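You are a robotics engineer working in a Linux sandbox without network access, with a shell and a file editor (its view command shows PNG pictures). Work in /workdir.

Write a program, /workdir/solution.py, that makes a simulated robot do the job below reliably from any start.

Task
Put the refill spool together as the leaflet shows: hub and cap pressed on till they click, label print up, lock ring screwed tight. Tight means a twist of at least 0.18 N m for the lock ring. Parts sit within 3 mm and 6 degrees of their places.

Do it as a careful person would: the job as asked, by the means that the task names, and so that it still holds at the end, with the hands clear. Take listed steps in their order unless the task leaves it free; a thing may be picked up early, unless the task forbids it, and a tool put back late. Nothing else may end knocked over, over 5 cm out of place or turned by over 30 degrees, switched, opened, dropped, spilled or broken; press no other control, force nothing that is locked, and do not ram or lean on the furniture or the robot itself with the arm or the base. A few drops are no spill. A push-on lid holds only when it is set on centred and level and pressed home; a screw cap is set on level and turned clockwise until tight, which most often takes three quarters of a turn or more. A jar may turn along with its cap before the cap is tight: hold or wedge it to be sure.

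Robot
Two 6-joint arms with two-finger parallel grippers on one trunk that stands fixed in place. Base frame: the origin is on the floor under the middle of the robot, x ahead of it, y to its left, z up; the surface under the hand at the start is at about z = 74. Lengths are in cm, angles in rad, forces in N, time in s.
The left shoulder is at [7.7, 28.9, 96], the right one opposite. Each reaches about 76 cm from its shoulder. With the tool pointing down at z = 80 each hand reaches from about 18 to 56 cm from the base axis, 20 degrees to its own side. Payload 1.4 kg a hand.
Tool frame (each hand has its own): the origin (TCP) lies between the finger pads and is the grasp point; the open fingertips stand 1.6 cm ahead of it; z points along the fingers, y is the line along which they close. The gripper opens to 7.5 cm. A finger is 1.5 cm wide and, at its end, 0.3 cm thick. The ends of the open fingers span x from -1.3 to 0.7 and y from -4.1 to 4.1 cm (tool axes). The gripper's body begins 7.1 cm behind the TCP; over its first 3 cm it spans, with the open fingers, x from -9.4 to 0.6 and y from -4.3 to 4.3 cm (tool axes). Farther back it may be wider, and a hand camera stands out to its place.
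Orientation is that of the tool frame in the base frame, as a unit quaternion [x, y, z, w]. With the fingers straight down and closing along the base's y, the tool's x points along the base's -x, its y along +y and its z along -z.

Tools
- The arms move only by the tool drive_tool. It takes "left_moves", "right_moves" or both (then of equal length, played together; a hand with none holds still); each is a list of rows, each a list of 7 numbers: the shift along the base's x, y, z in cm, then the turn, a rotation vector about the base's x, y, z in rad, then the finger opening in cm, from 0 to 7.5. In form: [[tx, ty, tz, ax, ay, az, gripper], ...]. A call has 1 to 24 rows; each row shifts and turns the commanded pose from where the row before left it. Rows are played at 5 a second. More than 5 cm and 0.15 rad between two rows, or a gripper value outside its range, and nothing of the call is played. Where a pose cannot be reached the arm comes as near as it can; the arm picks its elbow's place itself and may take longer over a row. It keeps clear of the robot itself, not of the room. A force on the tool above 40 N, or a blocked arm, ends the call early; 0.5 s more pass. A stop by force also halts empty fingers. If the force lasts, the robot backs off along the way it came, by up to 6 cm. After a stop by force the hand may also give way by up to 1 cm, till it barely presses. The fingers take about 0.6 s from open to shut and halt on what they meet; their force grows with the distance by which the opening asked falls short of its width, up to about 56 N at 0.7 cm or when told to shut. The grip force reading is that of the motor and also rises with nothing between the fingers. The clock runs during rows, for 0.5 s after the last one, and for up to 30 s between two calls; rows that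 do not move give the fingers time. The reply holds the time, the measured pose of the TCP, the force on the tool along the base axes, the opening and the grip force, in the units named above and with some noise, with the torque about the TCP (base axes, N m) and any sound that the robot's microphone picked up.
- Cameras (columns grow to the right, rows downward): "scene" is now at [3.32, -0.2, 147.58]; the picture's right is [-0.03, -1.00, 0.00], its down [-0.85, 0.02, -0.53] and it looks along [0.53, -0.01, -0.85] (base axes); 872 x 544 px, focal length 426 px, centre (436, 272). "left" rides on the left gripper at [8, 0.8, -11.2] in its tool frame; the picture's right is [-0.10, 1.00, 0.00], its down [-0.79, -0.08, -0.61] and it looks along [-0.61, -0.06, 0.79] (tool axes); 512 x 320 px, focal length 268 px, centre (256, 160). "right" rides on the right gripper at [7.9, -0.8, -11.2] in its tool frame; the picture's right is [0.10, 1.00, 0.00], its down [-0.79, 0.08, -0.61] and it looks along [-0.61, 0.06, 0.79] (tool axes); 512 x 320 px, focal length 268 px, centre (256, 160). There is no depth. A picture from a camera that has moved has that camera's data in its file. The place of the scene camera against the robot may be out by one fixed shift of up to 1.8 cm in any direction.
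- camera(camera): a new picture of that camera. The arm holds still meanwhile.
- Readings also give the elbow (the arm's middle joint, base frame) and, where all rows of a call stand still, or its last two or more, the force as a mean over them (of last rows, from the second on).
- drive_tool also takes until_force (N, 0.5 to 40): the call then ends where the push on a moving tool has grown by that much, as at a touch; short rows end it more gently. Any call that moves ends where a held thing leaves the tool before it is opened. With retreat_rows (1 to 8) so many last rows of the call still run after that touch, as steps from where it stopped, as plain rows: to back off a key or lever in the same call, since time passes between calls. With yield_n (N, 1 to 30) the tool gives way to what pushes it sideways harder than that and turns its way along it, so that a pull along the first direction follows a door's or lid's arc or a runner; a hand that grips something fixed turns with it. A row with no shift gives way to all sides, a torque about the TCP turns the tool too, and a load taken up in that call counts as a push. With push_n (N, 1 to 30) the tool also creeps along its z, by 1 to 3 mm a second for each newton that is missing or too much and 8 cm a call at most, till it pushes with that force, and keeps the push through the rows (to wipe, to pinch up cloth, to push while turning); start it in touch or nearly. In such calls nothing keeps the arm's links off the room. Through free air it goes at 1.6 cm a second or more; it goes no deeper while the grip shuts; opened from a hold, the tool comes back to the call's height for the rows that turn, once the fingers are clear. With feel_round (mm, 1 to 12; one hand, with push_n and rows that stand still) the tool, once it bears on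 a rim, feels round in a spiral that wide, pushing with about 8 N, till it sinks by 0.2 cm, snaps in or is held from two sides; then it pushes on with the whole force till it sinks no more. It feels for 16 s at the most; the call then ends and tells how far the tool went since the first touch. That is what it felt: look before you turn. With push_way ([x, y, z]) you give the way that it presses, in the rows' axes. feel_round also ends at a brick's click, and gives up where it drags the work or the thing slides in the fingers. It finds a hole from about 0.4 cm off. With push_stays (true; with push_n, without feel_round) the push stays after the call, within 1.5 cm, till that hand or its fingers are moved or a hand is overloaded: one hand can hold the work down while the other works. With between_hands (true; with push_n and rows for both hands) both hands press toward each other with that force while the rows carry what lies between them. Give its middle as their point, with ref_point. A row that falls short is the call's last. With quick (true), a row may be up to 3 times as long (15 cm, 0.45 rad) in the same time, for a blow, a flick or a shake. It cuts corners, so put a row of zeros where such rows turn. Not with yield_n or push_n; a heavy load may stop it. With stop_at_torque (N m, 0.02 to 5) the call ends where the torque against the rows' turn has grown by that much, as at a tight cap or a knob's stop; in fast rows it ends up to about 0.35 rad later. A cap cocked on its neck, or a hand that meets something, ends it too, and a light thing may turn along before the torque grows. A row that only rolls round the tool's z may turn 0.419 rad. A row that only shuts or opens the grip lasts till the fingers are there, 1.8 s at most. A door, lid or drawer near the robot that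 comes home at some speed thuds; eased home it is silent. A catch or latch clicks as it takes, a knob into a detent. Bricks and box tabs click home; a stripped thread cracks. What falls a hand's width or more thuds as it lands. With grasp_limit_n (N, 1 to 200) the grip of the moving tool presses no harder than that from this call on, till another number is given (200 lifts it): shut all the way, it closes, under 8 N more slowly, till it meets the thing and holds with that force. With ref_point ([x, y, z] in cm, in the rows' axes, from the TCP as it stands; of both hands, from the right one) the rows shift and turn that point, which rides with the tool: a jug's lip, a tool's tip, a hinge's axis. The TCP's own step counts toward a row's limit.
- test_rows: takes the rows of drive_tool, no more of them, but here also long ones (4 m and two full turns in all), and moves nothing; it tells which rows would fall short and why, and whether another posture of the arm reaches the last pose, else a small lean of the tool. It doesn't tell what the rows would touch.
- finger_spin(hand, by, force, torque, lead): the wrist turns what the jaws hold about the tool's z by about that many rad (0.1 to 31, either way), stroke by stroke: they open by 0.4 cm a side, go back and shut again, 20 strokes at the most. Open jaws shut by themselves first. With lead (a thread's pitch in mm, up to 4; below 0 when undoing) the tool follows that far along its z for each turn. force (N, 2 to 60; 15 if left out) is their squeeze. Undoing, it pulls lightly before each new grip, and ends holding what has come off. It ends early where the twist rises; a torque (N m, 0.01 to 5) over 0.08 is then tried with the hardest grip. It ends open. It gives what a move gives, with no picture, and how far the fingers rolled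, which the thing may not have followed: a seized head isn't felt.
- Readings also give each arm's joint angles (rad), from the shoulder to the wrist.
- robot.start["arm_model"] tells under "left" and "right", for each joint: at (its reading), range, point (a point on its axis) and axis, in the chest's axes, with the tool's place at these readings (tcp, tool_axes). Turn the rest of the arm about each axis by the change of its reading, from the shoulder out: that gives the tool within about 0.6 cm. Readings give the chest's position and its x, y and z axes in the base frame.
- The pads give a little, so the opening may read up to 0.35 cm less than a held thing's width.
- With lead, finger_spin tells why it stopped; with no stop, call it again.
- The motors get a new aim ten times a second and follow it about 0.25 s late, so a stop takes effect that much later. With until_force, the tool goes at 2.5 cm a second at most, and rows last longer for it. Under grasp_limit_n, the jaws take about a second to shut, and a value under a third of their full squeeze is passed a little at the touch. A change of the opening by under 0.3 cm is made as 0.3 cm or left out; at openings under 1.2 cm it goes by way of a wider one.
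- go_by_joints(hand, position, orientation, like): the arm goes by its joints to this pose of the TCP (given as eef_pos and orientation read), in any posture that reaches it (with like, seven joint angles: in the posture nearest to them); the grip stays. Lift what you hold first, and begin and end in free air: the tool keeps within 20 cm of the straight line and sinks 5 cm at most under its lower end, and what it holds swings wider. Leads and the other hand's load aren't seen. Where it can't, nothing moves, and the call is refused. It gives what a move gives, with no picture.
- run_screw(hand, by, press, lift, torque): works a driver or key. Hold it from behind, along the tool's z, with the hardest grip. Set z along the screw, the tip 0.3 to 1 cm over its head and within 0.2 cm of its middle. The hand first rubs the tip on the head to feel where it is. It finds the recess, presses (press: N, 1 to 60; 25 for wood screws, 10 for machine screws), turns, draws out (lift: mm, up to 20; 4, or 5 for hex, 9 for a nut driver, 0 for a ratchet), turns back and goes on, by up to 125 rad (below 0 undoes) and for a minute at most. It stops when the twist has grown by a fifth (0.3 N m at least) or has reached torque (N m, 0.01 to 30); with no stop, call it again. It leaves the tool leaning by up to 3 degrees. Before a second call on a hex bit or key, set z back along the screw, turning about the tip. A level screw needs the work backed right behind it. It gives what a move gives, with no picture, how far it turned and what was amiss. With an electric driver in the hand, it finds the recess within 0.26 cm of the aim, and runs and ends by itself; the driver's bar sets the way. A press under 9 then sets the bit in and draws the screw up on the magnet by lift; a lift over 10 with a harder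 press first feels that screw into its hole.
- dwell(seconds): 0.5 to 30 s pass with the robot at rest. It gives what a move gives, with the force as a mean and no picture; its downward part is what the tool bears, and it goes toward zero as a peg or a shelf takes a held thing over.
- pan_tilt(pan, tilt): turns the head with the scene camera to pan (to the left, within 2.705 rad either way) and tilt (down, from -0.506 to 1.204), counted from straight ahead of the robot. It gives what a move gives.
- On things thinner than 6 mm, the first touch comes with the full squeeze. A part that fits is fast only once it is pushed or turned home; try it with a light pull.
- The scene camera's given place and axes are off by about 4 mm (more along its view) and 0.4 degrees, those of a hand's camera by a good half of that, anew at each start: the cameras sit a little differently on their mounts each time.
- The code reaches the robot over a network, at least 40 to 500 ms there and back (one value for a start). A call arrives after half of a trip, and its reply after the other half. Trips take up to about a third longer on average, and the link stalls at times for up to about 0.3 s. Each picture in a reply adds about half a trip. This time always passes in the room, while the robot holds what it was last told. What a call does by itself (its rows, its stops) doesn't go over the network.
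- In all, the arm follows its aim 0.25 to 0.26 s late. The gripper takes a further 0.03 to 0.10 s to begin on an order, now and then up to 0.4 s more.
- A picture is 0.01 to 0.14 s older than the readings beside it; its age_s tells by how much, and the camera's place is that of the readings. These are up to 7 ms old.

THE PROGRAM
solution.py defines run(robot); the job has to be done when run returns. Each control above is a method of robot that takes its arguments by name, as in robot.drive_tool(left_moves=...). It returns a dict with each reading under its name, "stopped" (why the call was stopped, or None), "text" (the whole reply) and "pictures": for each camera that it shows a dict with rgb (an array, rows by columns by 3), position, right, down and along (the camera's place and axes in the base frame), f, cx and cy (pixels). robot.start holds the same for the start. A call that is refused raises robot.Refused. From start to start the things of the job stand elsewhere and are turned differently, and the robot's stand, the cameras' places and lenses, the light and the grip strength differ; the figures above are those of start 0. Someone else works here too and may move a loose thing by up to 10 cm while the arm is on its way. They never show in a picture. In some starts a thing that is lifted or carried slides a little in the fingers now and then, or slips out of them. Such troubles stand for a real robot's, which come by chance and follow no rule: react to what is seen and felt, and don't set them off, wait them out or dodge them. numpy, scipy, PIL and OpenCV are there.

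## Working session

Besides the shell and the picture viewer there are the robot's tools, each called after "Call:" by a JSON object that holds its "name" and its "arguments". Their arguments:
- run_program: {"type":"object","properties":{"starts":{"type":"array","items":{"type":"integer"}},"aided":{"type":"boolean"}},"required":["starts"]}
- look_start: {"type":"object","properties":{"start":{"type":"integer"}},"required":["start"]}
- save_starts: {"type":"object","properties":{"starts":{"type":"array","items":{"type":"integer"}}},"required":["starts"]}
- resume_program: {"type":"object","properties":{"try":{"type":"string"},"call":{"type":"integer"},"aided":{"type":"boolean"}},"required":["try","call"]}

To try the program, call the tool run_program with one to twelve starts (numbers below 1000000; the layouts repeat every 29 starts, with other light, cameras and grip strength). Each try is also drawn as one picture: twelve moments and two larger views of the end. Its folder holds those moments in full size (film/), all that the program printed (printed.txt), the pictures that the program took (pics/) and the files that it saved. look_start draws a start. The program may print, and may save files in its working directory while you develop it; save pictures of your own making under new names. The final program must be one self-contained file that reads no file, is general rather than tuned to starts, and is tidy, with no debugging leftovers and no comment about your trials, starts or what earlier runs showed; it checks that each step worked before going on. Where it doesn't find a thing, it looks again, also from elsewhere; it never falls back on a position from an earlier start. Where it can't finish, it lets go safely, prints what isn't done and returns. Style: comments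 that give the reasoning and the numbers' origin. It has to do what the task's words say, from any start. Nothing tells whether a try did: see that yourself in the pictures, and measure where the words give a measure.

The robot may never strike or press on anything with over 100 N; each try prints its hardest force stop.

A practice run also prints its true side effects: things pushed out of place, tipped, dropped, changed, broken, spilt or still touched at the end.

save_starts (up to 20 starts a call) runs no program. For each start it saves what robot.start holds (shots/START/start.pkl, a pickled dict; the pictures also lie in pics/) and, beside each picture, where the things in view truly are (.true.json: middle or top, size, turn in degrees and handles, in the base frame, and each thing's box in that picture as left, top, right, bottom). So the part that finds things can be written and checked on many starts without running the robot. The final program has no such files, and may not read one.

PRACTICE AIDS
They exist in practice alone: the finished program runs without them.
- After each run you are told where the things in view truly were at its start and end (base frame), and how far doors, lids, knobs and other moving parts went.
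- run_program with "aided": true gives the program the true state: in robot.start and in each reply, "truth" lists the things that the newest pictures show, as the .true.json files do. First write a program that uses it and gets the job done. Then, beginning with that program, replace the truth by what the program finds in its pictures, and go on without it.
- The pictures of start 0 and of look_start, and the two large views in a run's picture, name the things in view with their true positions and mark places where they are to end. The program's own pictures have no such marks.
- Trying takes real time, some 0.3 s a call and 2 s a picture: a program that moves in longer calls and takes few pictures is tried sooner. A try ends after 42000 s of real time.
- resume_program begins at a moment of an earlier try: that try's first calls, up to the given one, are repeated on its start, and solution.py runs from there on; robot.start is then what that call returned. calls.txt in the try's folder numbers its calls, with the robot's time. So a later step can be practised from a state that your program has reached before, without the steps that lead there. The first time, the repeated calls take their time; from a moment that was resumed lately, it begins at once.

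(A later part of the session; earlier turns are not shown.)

```bash
cd /workdir && cat src/30_vision.py
```

```text
# ---------------------------------------------------------------------------
# Seeing. Colour only says where to search, as glare and colour cast shift it;
# a place comes from laying the part's outline on the picture's edges.
# ---------------------------------------------------------------------------

def colour_mask(hsv, colour):
    hue, sat, val = np.moveaxis(hsv, -1, 0)

    def hues(low, high):
        return (hue - low) % 360 < high - low
    rules = {
        "red": lambda: hues(-20, 13) & (sat > .25),
        "orange": lambda: hues(3, 42) & ((sat > .58) | (val > 225) & (sat > .12)),
        "yellow": lambda: hues(40, 68) & ((sat > .55) | (val > 235) & (sat > .3)),
        "blue": lambda: hues(200, 245) & (sat > .35),
        "white": lambda: (sat < .22) & (val > 140),
        "grey": lambda: (sat < .22) | hues(190, 260) & (sat < .35) | (val < 25),
        "dark": lambda: ((sat < .24) | hues(190, 260) & (sat < .4) | (val < 25)) & (val < 150),
        "green": lambda: hues(85, 185) & (sat > .1),
        "wood": lambda: hues(20, 56) & (sat > .14) & (sat < .58) & (val > 50)}
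    return rules[colour]().astype(np.float32)


def sample(image, pixels):
    """Values of the image at pixels[..., 2]; zero outside it."""
    flat = np.clip(pixels, -1e4, 1e4).astype(np.float32).reshape(len(pixels), -1, 2)
    out = [cv2.remap(image, x[..., 0], x[..., 1], cv2.INTER_LINEAR)
           for x in np.split(flat, range(30000, len(flat), 30000))]
    return np.concatenate(out).reshape(pixels.shape[:-1] + image.shape[2:])


def camera_pose(picture):
    u, _, v = np.linalg.svd(np.c_[picture["right"], picture["down"], picture["along"]])
    return Pose(picture["position"], u @ v)


class View:
    """A picture, its camera, and what is known to stand in the way in it."""

    def __init__(self, picture, pose):
        self.pose, self.f = pose, picture["f"]
        self.centre = np.array([picture["cx"], picture["cy"]]) - .5
        self.rgb = picture["rgb"].astype(np.float32)
        self.hsv = cv2.cvtColor(cv2.GaussianBlur(self.rgb, (0, 0), .7), cv2.COLOR_RGB2HSV)
        self.free = np.ones(self.rgb.shape[:2], np.float32)
        self.free[:2] = self.free[-2:] = self.free[:, :2] = self.free[:, -2:] = 0
        self.masks = {}
        self.solids = []            # (part, pose) of things that may hide others
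        self.riders = []            # (part, height over the thing that is sought)
        # The way of the edge at each pixel, as a doubled angle so that light
        # to dark and dark to light count alike. Slopes under 3 levels a pixel
        # are grain.
        smooth = cv2.GaussianBlur(self.rgb, (0, 0), .8)
        gx, gy = (cv2.Sobel(smooth, -1, *d, scale=1 / 8) for d in ((1, 0), (0, 1)))
        xx, xy, yy = dot(gx, gx), dot(gx, gy), dot(gy, gy)
        self.grain = np.dstack([xx - yy, 2 * xy]) / (xx + yy + 9)[..., None]

    def project(self, points):
        c = (points - self.pose.p) @ self.pose.R
        return self.f * c[..., :2] / np.maximum(c[..., 2:], .1) + self.centre

    def mask_out(self, corners):
        """Leave the convex body with these corners out of account."""
        hull = cv2.convexHull(np.clip(self.project(corners), -3e3, 3e3).astype(np.int32))
        cv2.fillConvexPoly(self.free, hull, 0)
        cv2.polylines(self.free, [hull], True, 0, 3)

    def in_sight(self, points, part, place):
        seen = np.ones(len(points), bool)
        for other, pose in self.solids + [(p, place.raised(h)) for p, h in self.riders]:
            if other is not part:
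                seen &= ~other.hides(pose.inv(points), pose.inv(self.pose.p))
        return seen

    def normals(self, at, along):
        t = unit(self.project(at + .01 * along) - self.project(at))
        return np.c_[t[:, 1], -t[:, 0]]

    def outline(self, part, pose, windows=True):
        """Visible edge points (base frame) and their normals in the picture."""
        at, along, out = part.edges(pose.inv(self.pose.p), windows)
        seen = self.in_sight(pose(at + .08 * out), part, pose)
        return pose(at[seen]), self.normals(pose(at[seen]), along[seen] @ pose.R.T)

    def agreement(self, grain, points, normals):
        """Mean match of the picture's edges, for each row of points."""
        pixels = self.project(points)
        way = np.c_[normals[:, 0] ** 2 - normals[:, 1] ** 2, 2 * normals[:, 0] * normals[:, 1]]
        free = sample(self.free, pixels)
        return ((dot(sample(grain, pixels), way) * free).sum(1)
                / np.maximum(free.sum(1), .3 * len(normals) + 1))

    def share(self, mask, points):
        """The share of each row of points that has the mask's colour."""
        pixels = self.project(points)
        free = sample(self.free, pixels)
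        return (sample(mask, pixels) * free).sum(1) / np.maximum(free.sum(1), 3)

    def find_edges(self, pixels, normals, reach):
        """The best edge within reach (px) along each normal, and its weight."""
        s = np.arange(-reach - 1, reach + 1.01, .5)
        line = pixels[:, None] + s[:, None] * normals[:, None]
        across = np.c_[-normals[:, 1], normals[:, 0]][:, None]
        colours = sum(sample(self.rgb, line + k * across) for k in (-1, 0, 1)) / 3
        step = np.linalg.norm(colours[:, 3:] - colours[:, :-3], axis=-1)
        s = (s[3:] + s[:-3])[1:-1] / 2
        before, peak, after = step[:, :-2], step[:, 1:-1], step[:, 2:]
        merit = peak * (peak >= before) * (peak >= after) * np.exp(-.5 * (s / reach) ** 2)
        best = np.arange(len(pixels)), merit.argmax(1)
        bend = np.minimum(before - 2 * peak + after, -1e-6)[best]
        shift = s[best[1]] + np.clip(.25 * (before - after)[best] / bend, -.25, .25)
        weight = np.minimum(peak[best] / 25, 1) * (merit[best] > 3)
        return pixels + shift[:, None] * normals, weight * (sample(self.free, line).min(1) > .99)

    def fit(self, outline, guess, spread, reaches, start):
        """The pose that lays outline(pose) on the edges.

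        spread is how far the guess may be off: three shifts (cm) and three
        turns (rad) about the base's axes."""
        prior, pose = np.diag(1 / np.square(spread)), start
        for reach in reaches:
            at, normals = outline(pose)
            if len(at) < 8:
                break
            edge, weight = self.find_edges(self.project(at), normals, reach)
            own = pose.inv(at)
            for _ in range(4):
                at = pose(own)
                c = (at - self.pose.p) @ self.pose.R
                miss = dot(edge - self.project(at), normals)
                slope = np.c_[normals, -dot(normals, c[:, :2]) / c[:, 2]] * self.f / c[:, 2:]
                slope = slope @ self.pose.R.T
                J = np.c_[slope, np.cross(at - pose.p, slope)]
                # An edge is good to about 0.7 px; far misses are other edges.
                w = weight / (1 + (miss / max(.7, reach / 4)) ** 2) ** 2 / .7 ** 2
                info = J.T @ (J * w[:, None]) + prior
                back = np.r_[guess.p - pose.p, rotvec(guess.R @ pose.R.T)]
                d = np.linalg.solve(info, J.T @ (w * miss) + prior @ back)
                pose = Pose(pose.p + d[:3], turn(d[3:]) @ pose.R)
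        return pose

    def refine(self, part, guess, spread, reaches=(6, 4, 2.5, 2, 2)):
        """The best fit near a guess. Rims lie close together in a picture and
        a fit may lock on the wrong one, so it is begun from several places."""
        ray, best = unit(guess.p - self.pose.p), Sighting(guess, 0.)
        for deep, high in ((0, 0), (-1, 0), (1, 0), (0, -.5), (0, .5), (-1.5, .5), (1.5, -.5)):
            start = guess.moved((ray * deep + UP * high) * spread[2])
            pose = self.fit(lambda p: self.outline(part, p), guess, spread, reaches, start)
            best = max(best, Sighting(pose, self.score(part, pose)), key=lambda s: s.score)
            if best.score > .9:
                break
        return best

    def score(self, part, pose):
        """From 0 to 1: how well edges and colour bear out the part there."""
        at, normals = self.outline(part, pose)
        face = pose(part.surface(pose.inv(self.pose.p)))
        face = face[self.in_sight(face, part, pose)]
        if len(at) < 8 or len(face) < 2:
            return 0.
        colour = self.share(self.coloured(part.colour), face[None])[0]
        return float(self.agreement(self.grain, at[None], normals)[0] * min(1, .35 + 1.3 * colour))

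    def coloured(self, colour):
        if colour not in self.masks:
            self.masks[colour] = colour_mask(self.hsv, colour)
        return self.masks[colour]

    def search(self, part, around, reach, spread, accept=lambda pose: True):
        """The best sighting of the part within reach (x, y) of a pose."""
        step = .35
        grid = np.stack(np.meshgrid(*(np.arange(-r, r + .01, step) for r in np.ones(2) * reach),
                                    0), -1).reshape(-1, 3)
        mask = self.coloured(part.colour)
        blur = .6 * step * self.f / np.linalg.norm(around.p - self.pose.p)
        grain = cv2.GaussianBlur(self.grain, (0, 0), max(blur, .8))
        merit = np.zeros(len(grid))
        # The outline changes little within a tile of 6 cm.
        tiles, tile_of = np.unique(np.round(grid / 6), axis=0, return_inverse=True)
        for k in range(len(tiles)):
            rows = np.flatnonzero(tile_of.ravel() == k)
            middle = grid[rows].mean(0)
            pose, shifts = around.moved(middle), (grid[rows] - middle)[:, None]
            face = pose(part.surface(pose.inv(self.pose.p)))
            face = face[self.in_sight(face, part, pose)]
            colour = self.share(mask, face + shifts) if len(face) else np.zeros(len(rows))
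            likely = colour > .2
            if likely.any():
                at, normals = self.outline(part, pose, windows=False)
                if len(at) >= 8:
                    edges = self.agreement(grain, at + shifts[likely], normals)
                    merit[rows[likely]] = edges * np.minimum(1, colour[likely] / .7)
        best = Sighting(around, 0.)
        for _ in range(4):
            k = merit.argmax()
            if merit[k] <= 0 or best.score > .8:
                break
            merit[np.linalg.norm(grid - grid[k], axis=1) < .9] = 0
            pose = around.moved(grid[k])
            if part.windows:
                pose = max((pose.spun(a) for a in np.arange(0, SECTOR, .07)),
                           key=lambda p: self.window_match(part, p, grain))
            if accept(pose):
                best = max(best, self.refine(part, pose, spread, reaches=(9, 6, 4, 2.5, 2, 2)),
                           key=lambda s: s.score)
            else:
                merit[np.linalg.norm(grid - grid[k], axis=1) < part.radius] = 0
        return best

    def window_match(self, part, pose, grain):
        """Windows are told by their colour and by their edges."""
        at, normals = self.outline(part, pose)
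        mask = self.coloured(part.colour)
        a = np.arange(6) * SECTOR
        spokes, holes = self.share(mask, pose(polar(4.9, np.array([a + SECTOR / 2, a]), PLATE)))
        return self.agreement(grain, at[None], normals)[0] + .1 * (spokes - holes)


Sighting = namedtuple("Sighting", "pose score")

# The fingers in the tool frame, from their outline in the hand cameras: height
# along z, thickness behind the pad, and the pad's rear edge along x.
FINGER_FRONT = .67
FINGER_Z = np.array([1.4, .8, 0., -1.5, -3., -4.5, -5.5])
FINGER_THICK = np.array([.19, .32, .44, .72, 1.35, 1.96, 2.35])
FINGER_REAR = np.array([-.5, -1.12, -1.76, -2.74, -3.72, -4.7, -5.4])
NIB = np.array([0, 0, 1.6])         # the middle between the fingers' ends


def finger_edges(opening, z):
    """For each finger: its outer front edge and its pad's rear edge."""
    thick, rear = (np.interp(-z, -FINGER_Z, v) for v in (FINGER_THICK, FINGER_REAR))
    return [(np.c_[FINGER_FRONT + 0 * z, s * (opening / 2 + thick), z],
             np.c_[rear, s * opening / 2 + 0 * z, z]) for s in (-1, 1)]


def mask_gripper(view, tool, opening):
    for low, high in ((1.45, -1.5), (-1.5, -5.5), (-5.5, -7.5)):
        for front, rear in finger_edges(opening, np.array([low, high])):
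            pad = np.c_[front[:, 0], rear[:, 1:]]
            view.mask_out(tool(np.r_[front, rear, pad]))
    view.mask_out(tool([(x, y, z) for x in (.7, -9) for y in (-6.2, 6.2) for z in (-5.8, -9)]))


def finger_outline(view, tool, opening):
    z = np.arange(1.2, -5, -.15)
    at, ahead = (tool(np.concatenate(sum(finger_edges(opening, z + d), ()))) for d in (0, .02))
    return at, view.normals(at, unit(ahead - at))


def find_fingers(view, tool, opening):
    """How far the fingers seem from their place (tool axes), and the match."""
    def match(pose, shifts, grain):
        at, normals = finger_outline(view, pose, opening)
        return view.agreement(grain, at + shifts[:, None], normals)
    grid = np.array(list(product(np.arange(-1.05, 1.06, .15), repeat=3)))
    rough = tool.moved(grid[match(tool, grid, cv2.GaussianBlur(view.grain, (0, 0), 1.5)).argmax()])
    pose = view.fit(lambda p: finger_outline(view, p, opening), tool, [.4] * 3 + [.004] * 3,
                    (5, 3, 2, 2), rough)
    return tool.inv(pose.p), match(pose, np.zeros((1, 3)), view.grain)[0]
```

```bash
cd /workdir && cat src/40_arm.py
```

```text
# ---------------------------------------------------------------------------
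# The arms.
# ---------------------------------------------------------------------------

class Setback(Exception):
    """A step went otherwise than planned; it may be tried again."""


class Chain:
    """An arm's kinematics, from the robot's arm model."""

    def __init__(self, model, chest):
        self.used = [k for k, a in enumerate(model["axis"]) if np.linalg.norm(a) > .5]
        self.at, self.limits, points, axes = (
            np.array(model[key], float)[self.used] for key in ("at", "range", "point", "axis"))
        self.points, self.axes = chest(points), unit(axes) @ chest.R.T
        u, _, v = np.linalg.svd(np.transpose(model["tool_axes"]))
        self.tool = chest @ Pose(model["tcp"], u @ v)

    def forward(self, q):
        """The tool's pose and the Jacobian."""
        R, t, points, axes = np.eye(3), np.zeros(3), [], []
        for axis, point, change in zip(self.axes, self.points, q - self.at):
            points.append(R @ point + t)
            axes.append(R @ axis)
            r = cv2.Rodrigues(axis * change)[0]
            t, R = t + R @ (point - r @ point), R @ r
        tool = Pose(t, R) @ self.tool
        return tool, np.c_[np.cross(axes, tool.p - points), axes].T

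    def inverse(self, pose, q):
        """Joint angles for the pose, clear of their limits, or None."""
        weight = np.array([1, 1, 1, 20, 20, 20.])
        for _ in range(25):
            tool, J = self.forward(q)
            miss = np.r_[pose.p - tool.p, cv2.Rodrigues(pose.R @ tool.R.T)[0].ravel()] * weight
            if abs(miss).max() < .02:
                return q
            J = J * weight[:, None]
            d = np.linalg.solve(J.T @ J + .3 * np.eye(6), J.T @ miss)
            q = np.clip(q + d * min(1, .6 / abs(d).max()), *(self.limits + [.08, -.08]).T)
        return None


def tool_axes(yaw, tilt=0.):
    """Fingers down, leaning by tilt toward yaw; they close level, across it."""
    return turn(UP * yaw) @ turn([0, -tilt, 0]) @ np.diag([-1., 1, -1])


# Friction keeps each joint so far (rad) behind its command, either way.
PLAY = np.array([3, 16, 7, 6, 4, 5]) / 1000


class Arm:
    def __init__(self, robot, side):
        self.robot, self.side = robot, side
        start = robot.start
        chest = Pose(start["chest position"], np.transpose(start["chest axes"]))
        self.chain = Chain(start["arm_model"][side], chest)
        # The joints' zeros are off by a degree or two each, which turns the
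        # hand from its reading; flanges seen lying level tell by how much.
        self.zeros, self.zeros_cov = np.zeros(6), np.eye(6) * .03 ** 2
        self.heard = ""             # the sounds since this was last emptied
        self.shift = np.zeros(3)    # from its readings to the scene camera's frame
        self.mounts, self.offsets = [], []      # the camera's place on the hand
        self.note(start)
        self.grip = 7.5             # the opening last asked for
        self.lag = np.zeros(6)      # where each joint stands within its play
        self.view(start["pictures"][side])

    def note(self, reply):
        def value(name):
            return np.array(reply[f"{self.side}_{name}"], float)
        self.read = Pose(value("eef_pos"), Rotation.from_quat(value("orientation")).as_matrix())
        self.q = value("joint angles")[self.chain.used]
        self.opening, self.force = float(value("opening")), value("wrist_force")
        self.reply = reply
        self.heard += f" {reply.get('heard') or ''}".rstrip()

    def skew(self, q):
        return turn(self.chain.forward(q)[1][3:] @ self.zeros)

    @property
    def tool(self):
        return Pose(self.read.p + self.shift, self.skew(self.q) @ self.read.R)

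    @property
    def base(self):
        return self.chain.points[0] + self.shift

    def bearing(self, point):
        return np.arctan2(*(point - self.base)[1::-1])

    def joints_for(self, pose, margin=1.5):
        """Joint angles for a pose that is margin (cm) short of the reach."""
        bearing = self.bearing(pose.p)
        roll = wrap(np.arctan2(pose.R[1, 1], pose.R[0, 1]) - np.pi / 2 - bearing)
        if np.linalg.norm((pose.p - self.base)[:2]) > 72 or abs(roll) > 2.2:
            return None
        mirror = np.sign(self.base[1])      # the two arms count their turns oppositely
        q = np.array([-mirror * bearing, .7, 1.3, 1., 1.57, mirror * roll])
        pose = Pose(pose.p - self.shift, self.skew(q).T @ pose.R)
        q = self.chain.inverse(pose.moved(heading(bearing) * margin), q)
        return None if q is None else self.chain.inverse(pose, q)

    def in_reach(self, pose):
        """The pose, drawn in toward the shoulder as far as needed."""
        for back in range(12):
            nearer = pose.moved(-back * heading(self.bearing(pose.p)))
            if self.joints_for(nearer, .5) is not None:
                return nearer
        return pose

    def drive(self, rows, **options):
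        rows = [[*map(float, row), float(self.grip)] for row in rows]
        for k in range(0, len(rows), 24):
            self.note(self.robot.drive_tool(**{self.side + "_moves": rows[k:k + 24]}, **options))
            if self.reply["stopped"]:
                break
        return self.reply["stopped"]

    def move(self, *poses, step=4.):
        """Go through the poses in straight lines."""
        at, rows, before = self.tool, [], self.q
        skew = self.skew(self.q)
        for pose in poses:
            row = np.r_[pose.p - at.p, skew.T @ rotvec(pose.R @ at.R.T)]
            n = int(max(np.linalg.norm(row[:3]) / step, np.linalg.norm(row[3:]) / .13)) + 1
            rows += [row / n] * n
            at = pose
        # A joint that turns back first has to cross its play; asking for that
        # at once keeps the tool on its line.
        J = self.chain.forward(self.q)[1]
        asked = np.linalg.lstsq(J, np.sum(rows, 0), rcond=1e-3)[0]
        extra = (PLAY * np.sign(asked) - self.lag) * np.clip(abs(asked) / .012 - .5, 0, .8)
        stopped = self.drive([J @ extra] * int(abs(extra).max() > .001) + rows)
        went = self.q - before
        self.lag = np.where(abs(went) > .02, PLAY * np.sign(went),
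                            np.clip(self.lag + extra + asked - went, -PLAY, PLAY))
        if stopped:
            raise Setback(f"the {self.side} arm was stopped: {stopped}")

    def miss(self, pose):
        tool = self.tool
        return np.linalg.norm(pose.p - tool.p), np.linalg.norm(rotvec(pose.R @ tool.R.T))

    def settle(self, pose):
        """The soft joints stop short, so the rest is asked for again. Sticking
        joints overshoot a small step, hence only a share of that."""
        for _ in range(5):
            far, turned = self.miss(pose)
            if far < .3 and turned < .025:
                break
            self.move(between(self.tool, pose, .7 if far < .6 else 1))

    def rise(self, height, step=2.):
        """Straight up until the TCP is at least so high."""
        goal = self.in_reach(Pose(np.r_[self.tool.p[:2], height], self.tool.R))
        for _ in range(4):
            if self.tool.p[2] < height - .4:
                self.move(goal, step=step)

    def nudge(self, goal, drop, point):
        """A small step down that steers a point of the tool frame toward the
        vertical it has at the goal. The elbow moves in jumps of 3 mm at the
        hand, so it rests, and the wrist makes up for it by a slight lean."""
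        tool = self.tool
        J = self.chain.forward(self.q)[1][:, [0, 1, 3, 4, 5]]
        effect = np.r_[J[:3] + np.cross(J[3:].T, tool.R @ point).T, 4 * J[3:]]
        wanted = np.r_[.7 * (goal(point) - tool(point))[:2], -drop, 2 * rotvec(goal.R @ tool.R.T)]
        step = J @ np.linalg.lstsq(effect, wanted, rcond=None)[0]
        self.move(Pose(tool.p + step[:3], turn(step[3:]) @ tool.R), step=1.)

    def line_up(self, goal, within=.1, point=NIB):
        """Down through free air till the point is on its place at the goal."""
        if np.linalg.norm((goal(point) - self.tool(point))[:2]) > .45:
            self.settle(Pose(np.r_[goal.p[:2], max(self.tool.p[2], goal.p[2])], goal.R))
        for _ in range(10):
            gap = goal(point) - self.tool(point)
            if np.linalg.norm(gap[:2]) < within and gap[2] > -.2:
                break
            self.nudge(goal, np.clip(-gap[2], 0, .4), point)

    def descend(self, goal, step=.5, push=4., point=NIB):
        """Straight down to the goal or to a touch; tells how far is left."""
        free = min(self.force[2], 1)
        for _ in range(20):
            left = (self.tool(point) - goal(point))[2]
            if left < .15 or self.force[2] - free > push:
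                break
            self.nudge(goal, left / np.ceil(left / step), point)
        return left

    def push(self, force, rows=np.zeros((8, 6)), **options):
        """Press straight down, however the hand leans, through the rows."""
        return self.drive(rows, push_n=force, push_way=[0, 0, -1], **options)

    def roll(self, by, rate):
        """Rows that turn the hand clockwise about its own axis."""
        count = int(np.ceil(by / rate))
        return [np.r_[0, 0, 0, self.read.axis * by / count]] * count

    def ease(self, to=2.5):
        """Take back a command that lies deep under what the tool rests on."""
        for _ in range(8):
            if self.force[2] < to:
                break
            # The arm gives by about 1 cm for 5 N.
            rise = min(self.force[2] / 7, 4)
            self.drive([np.r_[UP * rise / 3, 0, 0, 0]] * 3)

    def travel(self, pose, height, step=4.):
        """Up to the height, across, and down to the pose."""
        goal = self.joints_for(pose, 0)
        if goal is None:
            raise Setback("the place is out of reach")
        self.rise(height)
        a = self.tool.p
        b = self.in_reach(Pose(np.r_[pose.p[:2], max(pose.p[2], height)], pose.R)).p
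        # Halfway the hand is turned as the joints would turn it, so that the
        # wrist does not take the short way round through its stop.
        middle = self.skew(self.q) @ self.chain.forward((self.q + goal) / 2)[0].R
        self.move(Pose((a + b) / 2, middle), Pose(b, pose.R), step=step)
        self.move(pose, step=min(step, 2.5))

    def set_grip(self, opening, **options):
        self.grip = float(np.clip(opening, 0, 7.5))
        self.drive(np.zeros((2, 6)), **options)

    def view(self, picture=None):
        """A picture of the hand camera, placed where the camera truly is."""
        picture = picture or self.robot.camera(camera=self.side)["pictures"][self.side]
        given = camera_pose(picture)
        empty = self.opening > 7.3 and len(self.mounts) < 9
        if empty:
            mount = self.read.inv @ given
            self.mounts.append(np.r_[mount.p, rotvec(mount.R)])
        mount = np.median(self.mounts, 0)
        mount = Pose(mount[:3], turn(mount[3:]))
        self.read = given @ mount.inv       # the arm creeps on after its reading
        tool = self.tool
        view = View(picture, tool @ mount)
        # The camera sits some millimetres off its given place; the fingers
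        # show by how much.
        if empty:
            offset, match = find_fingers(view, tool, self.opening)
            self.offsets += [offset] * int(match > .6)
        if self.offsets:
            view.pose = view.pose.moved(-tool.R @ np.median(self.offsets, 0))
        mask_gripper(view, tool, self.opening)
        return view

    def learn(self, rows, misses, noise):
        """A Kalman step for the joints' zeros: rows @ change = misses."""
        P = self.zeros_cov
        gain = P @ rows.T @ np.linalg.inv(rows @ P @ rows.T + noise ** 2 * np.eye(len(rows)))
        self.zeros, self.zeros_cov = self.zeros + gain @ misses, P - gain @ rows @ P

    def learn_level(self, axis):
        """This axis, as the camera has it, is truly upright."""
        self.learn(self.chain.forward(self.q)[1][3:5], np.cross(axis, UP)[:2], .005)

    def learn_heading(self, q0, lever0, q1, lever1, gap):
        """A thing at rest seemed to shift by gap between two sightings; the
        levers run from the TCP to it."""
        rows = [np.cross(self.chain.forward(q)[1][3:].T, lever).T
                for q, lever in ((q0, lever0), (q1, lever1))]
        self.learn((rows[1] - rows[0])[:2], -gap[:2], .1)
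```

```bash
cd /workdir && cat src/50_job.py
```

```text
# ---------------------------------------------------------------------------
# The job.
# ---------------------------------------------------------------------------

TABLE = 74.
STAND = 2.2         # the flange tray's stands, the highest thing of the trays
HIGH = 88.          # the TCP of an empty hand passes over everything so high

# How each part is held: how far off its axis, its width there, the height of
# the fingertips over its underside, the opening beforehand, the squeeze (N).
Hold = namedtuple("Hold", "offset width tip opening squeeze")
HOLDS = {
    LOWER: Hold(0, 3.86, .55, 6., 200),
    HUB: Hold(0, 5., 1.8, 7.5, 200),
    REFILL: Hold(4.3, 3.75, 2.4, 5.5, 200),
    UPPER: Hold(4.55, 4.9, 0, 6.1, 200),
    LABEL: Hold(3.15, 2.1, 0, 3.3, 12),
    RING: Hold(0, 5.48, .8, 6.8, 200),
    CARTRIDGE: Hold(0, 2.9, 3.7, 5., 20),
    CAP: Hold(0, 3.8, 1.1, 6., 200)}
# The height of each part's underside in the finished spool.
SEATS = {LOWER: 0, HUB: .4, REFILL: .4, UPPER: 4.2, LABEL: 4.6, RING: 4.8, CARTRIDGE: .4, CAP: 5.4}
CELL = .5           # the table is mapped in cells of this size, at half a tray's height
MAP = np.dstack(np.broadcast_arrays(*np.meshgrid(np.arange(20, 74, CELL), np.arange(-62, 62, CELL)), TABLE + .6))
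SEEN = .45          # the least score that counts as a sighting


def hand_points(opening):
    """Points over the fingers, the gripper's body and its camera."""
    fingers = np.concatenate(sum(finger_edges(opening, np.array([NIB[2], .8, 0, -1.5, -3, -5])), ()))
    body = [(x, y, -7.1) for x in np.linspace(-9.4, .6, 6) for y in np.linspace(-4.3, 4.3, 5)]
    camera = [(x, y, z) for x, z in ((6, -9), (8.5, -8.5), (10.5, -10), (11, -12)) for y in (-3, -1, 1, 3)]
    return np.r_[fingers, body, camera]


def grasp(part, pose, yaw, tilt, side):
    """The tool's pose that takes the part."""
    hold, R = HOLDS[part], tool_axes(yaw, tilt)
    # A leaning finger's end is 1.1 cm wide, so one corner hangs lower.
    nib = pose.raised(hold.tip).p + side * hold.offset * R[:, 1] + UP * .55 * abs(np.sin(tilt))
    return Pose(nib - R @ NIB, R)


def table_map(view, colour):
    """Which places of the table have the colour."""
    found = (sample(view.coloured(colour), view.project(MAP)) > .5).astype(np.uint8)
    return cv2.morphologyEx(found, cv2.MORPH_CLOSE, np.ones((3, 3)))


def level(pose):
    return Pose(pose.p, swing(pose.axis, UP) @ pose.R)


def apart(a, b):
    return float(np.linalg.norm((a.p - b.p)[:2]))


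class Job:
    def __init__(self, robot):
        self.robot = robot
        self.arms = [Arm(robot, "left"), Arm(robot, "right")]
        self.arm = self.arms[0]         # the one at work; the other is parked
        self.where = {}                 # each part's pose as last seen
        self.fitted = []                # the parts of the spool so far
        self.held = None                # the part in the hand
        self.in_hand = Pose()           # its pose in the tool frame
        self.rims = np.zeros((0, 2))    # points along the trays' rims

    # -- Finding things ------------------------------------------------------

    def park(self, arm):
        """Off to its side, where it hides nothing from the scene camera."""
        side = np.sign(arm.base[1])
        spot = Pose([25, 50 * side, 98], tool_axes(.8 * side))
        if arm.miss(spot)[0] > 4:
            arm.travel(spot, HIGH + 5)

    def use(self, arm):
        if arm is not self.arm:
            self.park(self.arm)
            self.arm = arm

    def scene(self):
        for arm in self.arms:
            self.park(arm)
        picture = self.robot.camera(camera="scene")["pictures"]["scene"]
        return View(picture, camera_pose(picture))

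    def survey(self, parts):
        """Find the parts roughly, anywhere on the table within reach."""
        view = self.scene()
        for part in parts:
            def right_flange(pose):
                """Only the lower flange is closed in the middle."""
                middle = pose(polar(.8, np.arange(8.), PLATE))[None]
                return (view.share(view.coloured("dark"), middle)[0] > .5) == (part is LOWER)
            height = TABLE + {LOWER: 0, UPPER: STAND, LABEL: STAND}.get(part, .3)
            seen = view.search(part, Pose([47, 0, height]), (26, 60), [1, 1, .3, .01, .01, .3],
                               right_flange if part.windows else lambda pose: True)
            log('survey', part, seen)
            if seen.score > SEEN:
                self.where[part] = level(seen.pose.moved(UP * (height - seen.pose.p[2])))
        trays = cv2.findContours(table_map(view, "green"), cv2.RETR_EXTERNAL, cv2.CHAIN_APPROX_NONE)[0]
        edges = np.zeros(MAP.shape[:2], np.uint8)
        cv2.polylines(edges, [np.int32(cv2.boxPoints(cv2.minAreaRect(c)).round())
                              for c in trays if cv2.contourArea(c) > 600], True, 1)
        self.rims = MAP[edges > 0][:, :2]
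        return view

    def view(self, part=None):
        """A hand picture, with the load and the other parts as what may hide."""
        view = self.arm.view()
        view.solids = [(other, pose) for other, pose in self.where.items()
                       if other is not self.held and other not in self.fitted
                       and part and apart(pose, self.where[part]) < 16]
        if self.held:
            self.check_load(view)
            view.solids.append((self.held, self.arm.tool @ self.in_hand))
        return view

    def spot(self, view, part, close=False):
        """Find a part at rest in a hand picture; tells how far it has moved."""
        before = self.where[part]
        lean = .15 if part is CAP else .01      # the cap may lean on a tray's rim
        spread = [1, 1, .4, lean, lean, .3]
        seen = view.refine(part, before, spread) if close else Sighting(before, 0.)
        for reach in (2, 12):
            if seen.score < .7:
                seen = max(seen, view.search(part, before, reach, spread), key=lambda s: s.score)
        log('spot', part, seen)
        if seen.score < SEEN:
            raise Setback(f"the {part.name} is not in sight")
        if part is LOWER and seen.score > .8:
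            self.arm.learn_level(seen.pose.axis)
        self.where[part] = seen.pose if angle(seen.pose.axis, UP) > .06 else level(seen.pose)
        return apart(seen.pose, before)

    def calibrate(self, arm):
        """Learn how the hand is turned, from a flange seen from two places."""
        self.use(arm)
        part = min((LOWER, UPPER), key=lambda p: np.linalg.norm(self.where[p].p - arm.base))
        expected, last = self.where[part], None
        for side in (-1, 1, -1, 1):
            yaw = arm.bearing(self.where[part].p)
            R = tool_axes(yaw, .35)
            arm.travel(Pose(self.where[part].p - 9 * heading(yaw) + 5 * side * R[:, 1] + UP * 12, R), HIGH)
            view, tool = arm.view(), arm.tool
            seen = view.search(part, self.where[part], 13, [1, 1, .8, .06, .06, .3])
            log('calib', part, seen)
            if seen.score < .6:
                continue
            own = tool.inv @ seen.pose
            arm.learn_level(seen.pose.axis)
            if last is not None:
                q, read, before = last
                first, second = Pose(read.p, arm.skew(q) @ read.R) @ before, Pose(arm.read.p, arm.tool.R) @ own
                if apart(first, second) < 1.5:
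                    arm.learn_heading(q, first.p - read.p, arm.q, second.p - arm.read.p, second.p - first.p)
                    gap = expected.p - (arm.tool @ own).p
                    arm.shift = gap if np.linalg.norm(gap) < 3.5 else UP * gap[2]
                    self.where[part] = level(arm.tool @ own)
                    log('zeros', np.degrees(rotvec(arm.skew(arm.q))), arm.shift, second.p - first.p)
                    return
            last = arm.q, arm.read, own
            self.where[part] = level(arm.tool @ own)
        raise Setback(f"the {arm.side} hand's camera does not find the {part.name}")

    def spot_spool(self, view, close=False):
        """Find the spool by its widest part in sight, then its hub."""
        widest = [part for part in self.fitted if part.radius > 6][-1]
        before = self.where[widest]
        view.riders = [(part, self.where[part].p[2] - before.p[2]) for part in self.fitted
                       if SEATS[part] + part.height > SEATS[widest] + widest.height]
        moved = self.spot(view, widest, close)
        view.riders = []
        for part in self.fitted:
            if part is not widest:
                self.where[part] = self.where[part].moved(self.where[widest].p - before.p)
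        view.solids += [(part, self.where[part]) for part in self.fitted]
        if HUB in self.fitted and widest is not LOWER and CAP not in self.fitted:
            seen = view.refine(HUB, self.where[HUB], [.15, .15, .03, .002, .002, .01], reaches=(4, 2.5, 2))
            log('neck', HUB, seen)
            if seen.score > SEEN:
                self.where[HUB] = level(seen.pose)
        return moved

    def seat(self, part):
        """The middle of the part's underside once it is fitted."""
        guide = HUB if HUB in self.fitted else LOWER
        return self.where[guide].p + UP * (SEATS[part] - SEATS[guide])

    def check_load(self, view):
        """See that the part is still in the hand, and how it sits there."""
        arm, part = self.arm, self.held
        seen = view.refine(part, arm.tool @ self.in_hand, [.3, .3, .3, .04, .04, .04])
        log('load', part, seen)
        if arm.opening < HOLDS[part].width - .6:
            self.held = None
            raise Setback(f"the {part.name} has slipped out of the fingers")
        if seen.score > SEEN:
            # Sightings are averaged, unless the part has slid in the fingers.
            now = arm.tool.inv @ seen.pose
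            slid = np.linalg.norm(now.p - self.in_hand.p) > .4 or angle(now.axis, self.in_hand.axis) > .05
            self.in_hand = now if slid else between(self.in_hand, now, .6)

    # -- Planning ------------------------------------------------------------

    def headroom(self, points, skip=(), margin=.8):
        """How far the points clear the tops of the parts under them."""
        room = 9.
        for part, pose in self.where.items():
            over = np.linalg.norm((points - pose.p)[:, :2], axis=1) < part.radius + margin
            if part not in skip and over.any():
                room = min(room, points[over, 2].min() - pose.p[2] - part.height)
        return room

    def choose_grasp(self, part, arms, shun=()):
        """The arm, yaw, tilt and side that take the part most nearly upright."""
        pose, hold, options = self.where[part], HOLDS[part], []
        points = hand_points(hold.opening)
        for arm in arms:
            bearing = arm.bearing(pose.p)
            yaws = bearing + np.arange(-1.5, 1.6, .25)
            for yaw, side in product(yaws, (-1, 1)[:1 + (hold.offset > 0)]):
                cost = (.04 * abs(yaw - bearing) + .002 * np.linalg.norm(pose.p - arm.base)
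                        + sum(.5 * (abs(wrap(yaw - other)) < .6) for other in shun))
                # Fingers that reach low keep away from the trays' rims.
                tips = grasp(part, pose, yaw, 0, side)(NIB + np.outer([-1, 1], [0, hold.opening / 2, 0]))
                if tips[0, 2] < TABLE + 1.6 and len(self.rims):
                    tips = np.r_[tips, tips.mean(0) + .7 * (tips - tips.mean(0))]
                    gap = np.linalg.norm(tips[:, None, :2] - self.rims, axis=-1).min()
                    cost += .3 * max(2.5 - gap, 0)
                options += [(cost + tilt, arm, yaw, tilt, side) for tilt in np.arange(0, .71, .07)]
        for _, arm, *way in sorted(options, key=lambda option: option[0]):
            tool = grasp(part, pose, *way)
            if (self.headroom(tool(points), [part]) > .3 and arm.joints_for(tool.moved(UP * 3), .7) is not None
                    and arm.joints_for(tool, 1) is not None):
                return arm, way
        raise Setback(f"the {part.name} lies where no hand can take it")

    def safe_height(self, goal):
        """The lowest height of the TCP at which hand and load pass to goal."""
        start, part = self.arm.tool, self.held
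        points = hand_points(self.arm.opening)
        if part:
            rim = polar(np.array([[.5], [1]]) * part.radius, np.arange(24) * np.pi / 12, 0)
            points = np.r_[points, self.in_hand(rim.reshape(-1, 3))]
        lowest = 0
        for s in np.linspace(0, 1, 15):
            R = turn(s * rotvec(goal.R @ start.R.T)) @ start.R
            placed = Pose(np.r_[((1 - s) * start.p + s * goal.p)[:2], TABLE], R)(points)
            room = min(self.headroom(placed, [part], 2.), placed[:, 2].min() - TABLE - STAND)
            lowest = max(lowest, TABLE - room + 2)
        return lowest

    def choose_set_down(self, place, rise, spin=None):
        """How to turn the load so that the arm can lower it to the place."""
        arm, options = self.arm, []
        now = level(arm.tool @ self.in_hand)
        points = hand_points(arm.opening + 1)
        turns = np.arange(-np.pi, np.pi, .15) if spin is None else spin - now.spin + np.arange(6) * SECTOR
        for a in turns:
            pose = Pose(place, now.spun(a).R)
            tool = pose @ self.in_hand.inv
            q = arm.joints_for(tool, 3)
            if (q is not None and arm.joints_for(tool.moved(UP * rise)) is not None
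                    and self.headroom(tool(points), self.fitted + [self.held]) > 1):
                options.append((abs(q[5]) + .5 * abs(q[5] - arm.q[5]) + abs(q[4] - np.pi / 2), pose))
        if not options:
            raise Setback(f"the {self.held.name} cannot be set down there")
        return min(options, key=lambda option: option[0])[1].R

    # -- Taking and leaving --------------------------------------------------

    def pick(self, part, arms=None, shun=()):
        hold = HOLDS[part]
        for _ in range(5):
            arm, way = self.choose_grasp(part, arms or self.arms, shun)
            self.use(arm)
            tool = grasp(part, self.where[part], *way)
            arm.travel(arm.in_reach(tool.moved(UP * 8 - 2.5 * heading(way[0]))), HIGH)
            if self.spot(self.view(part), part) > 3:
                continue
            # A last look from just over it, as it may have been moved.
            over = part.height - hold.tip + 1.3
            arm.grip = hold.opening
            arm.move(grasp(part, self.where[part], *way).moved(UP * (over + .7)), step=2)
            arm.settle(grasp(part, self.where[part], *way).moved(UP * over))
            if self.spot(self.view(part), part, close=True) < .8:
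                break
        else:
            raise Setback(f"the {part.name} does not stay in its place")
        goal = grasp(part, self.where[part], *way)
        arm.line_up(goal.moved(UP * (over - .8)), .15)
        left = arm.descend(goal, .7)
        log('grasp', way, left, arm.tool.p - goal.p)
        if left > .35:
            raise Setback(f"the fingers were stopped above the {part.name}")
        if hold.tip == 0:
            arm.descend(goal.moved(-UP * .6), .3, 2.5)
            log('state', arm.tool.p - goal.p)
            arm.ease(1.5)
            log('state', arm.tool.p - goal.p)
        arm.set_grip(0, grasp_limit_n=7)
        log('shut')
        arm.set_grip(0, grasp_limit_n=hold.squeeze)
        log('shut')
        if abs(arm.opening - hold.width + .1) > .4:
            raise Setback(f"the fingers missed the {part.name}")
        # The closing fingers have centred it between them.
        self.held, self.in_hand = part, arm.tool.inv @ self.where[part]
        self.in_hand.p[1] = -way[2] * hold.offset
        arm.rise(arm.tool.p[2] + 2.5, 1.)
        self.view()

    def release(self, opening):
        arm, part = self.arm, self.held
        arm.ease()
        self.where[part] = level(arm.tool @ self.in_hand)
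        arm.set_grip(opening)
        self.held = None
        arm.rise(arm.tool.p[2] + 3.5, 1.)
        arm.grip = 7.5

    def free_site(self, view, part):
        """Bare table within the upright reach of both arms, or of one."""
        def distance(point):
            return np.linalg.norm((MAP - point)[..., :2], axis=-1)
        free = table_map(view, "wood")
        for other, pose in self.where.items():
            free[distance(pose.p) < other.radius + 1] = other is part
        room = cv2.distanceTransform(np.pad(free, 1), cv2.DIST_L2, 5)[1:-1, 1:-1] * CELL - part.radius
        far = np.max([distance(arm.base) for arm in self.arms], 0)
        merit = np.minimum(room, 3) + .3 * np.minimum(room, 6) - .5 * np.maximum(far - 43, 0)
        merit[room < .5] = -99
        return MAP.reshape(-1, 3)[merit.argmax()]

    def move_part(self, part, site):
        """Carry a loose part to a free place on the table."""
        self.pick(part)
        arm = self.arm
        site = np.r_[site[:2], self.where[part].p[2]]
        goal = Pose(site, self.choose_set_down(site, 4)) @ self.in_hand.inv
        arm.travel(goal.moved(UP * 2.5), self.safe_height(goal), 2.5)
        self.view()
        arm.descend(goal.moved(-UP * 1.5))
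        self.release(7.5)
```

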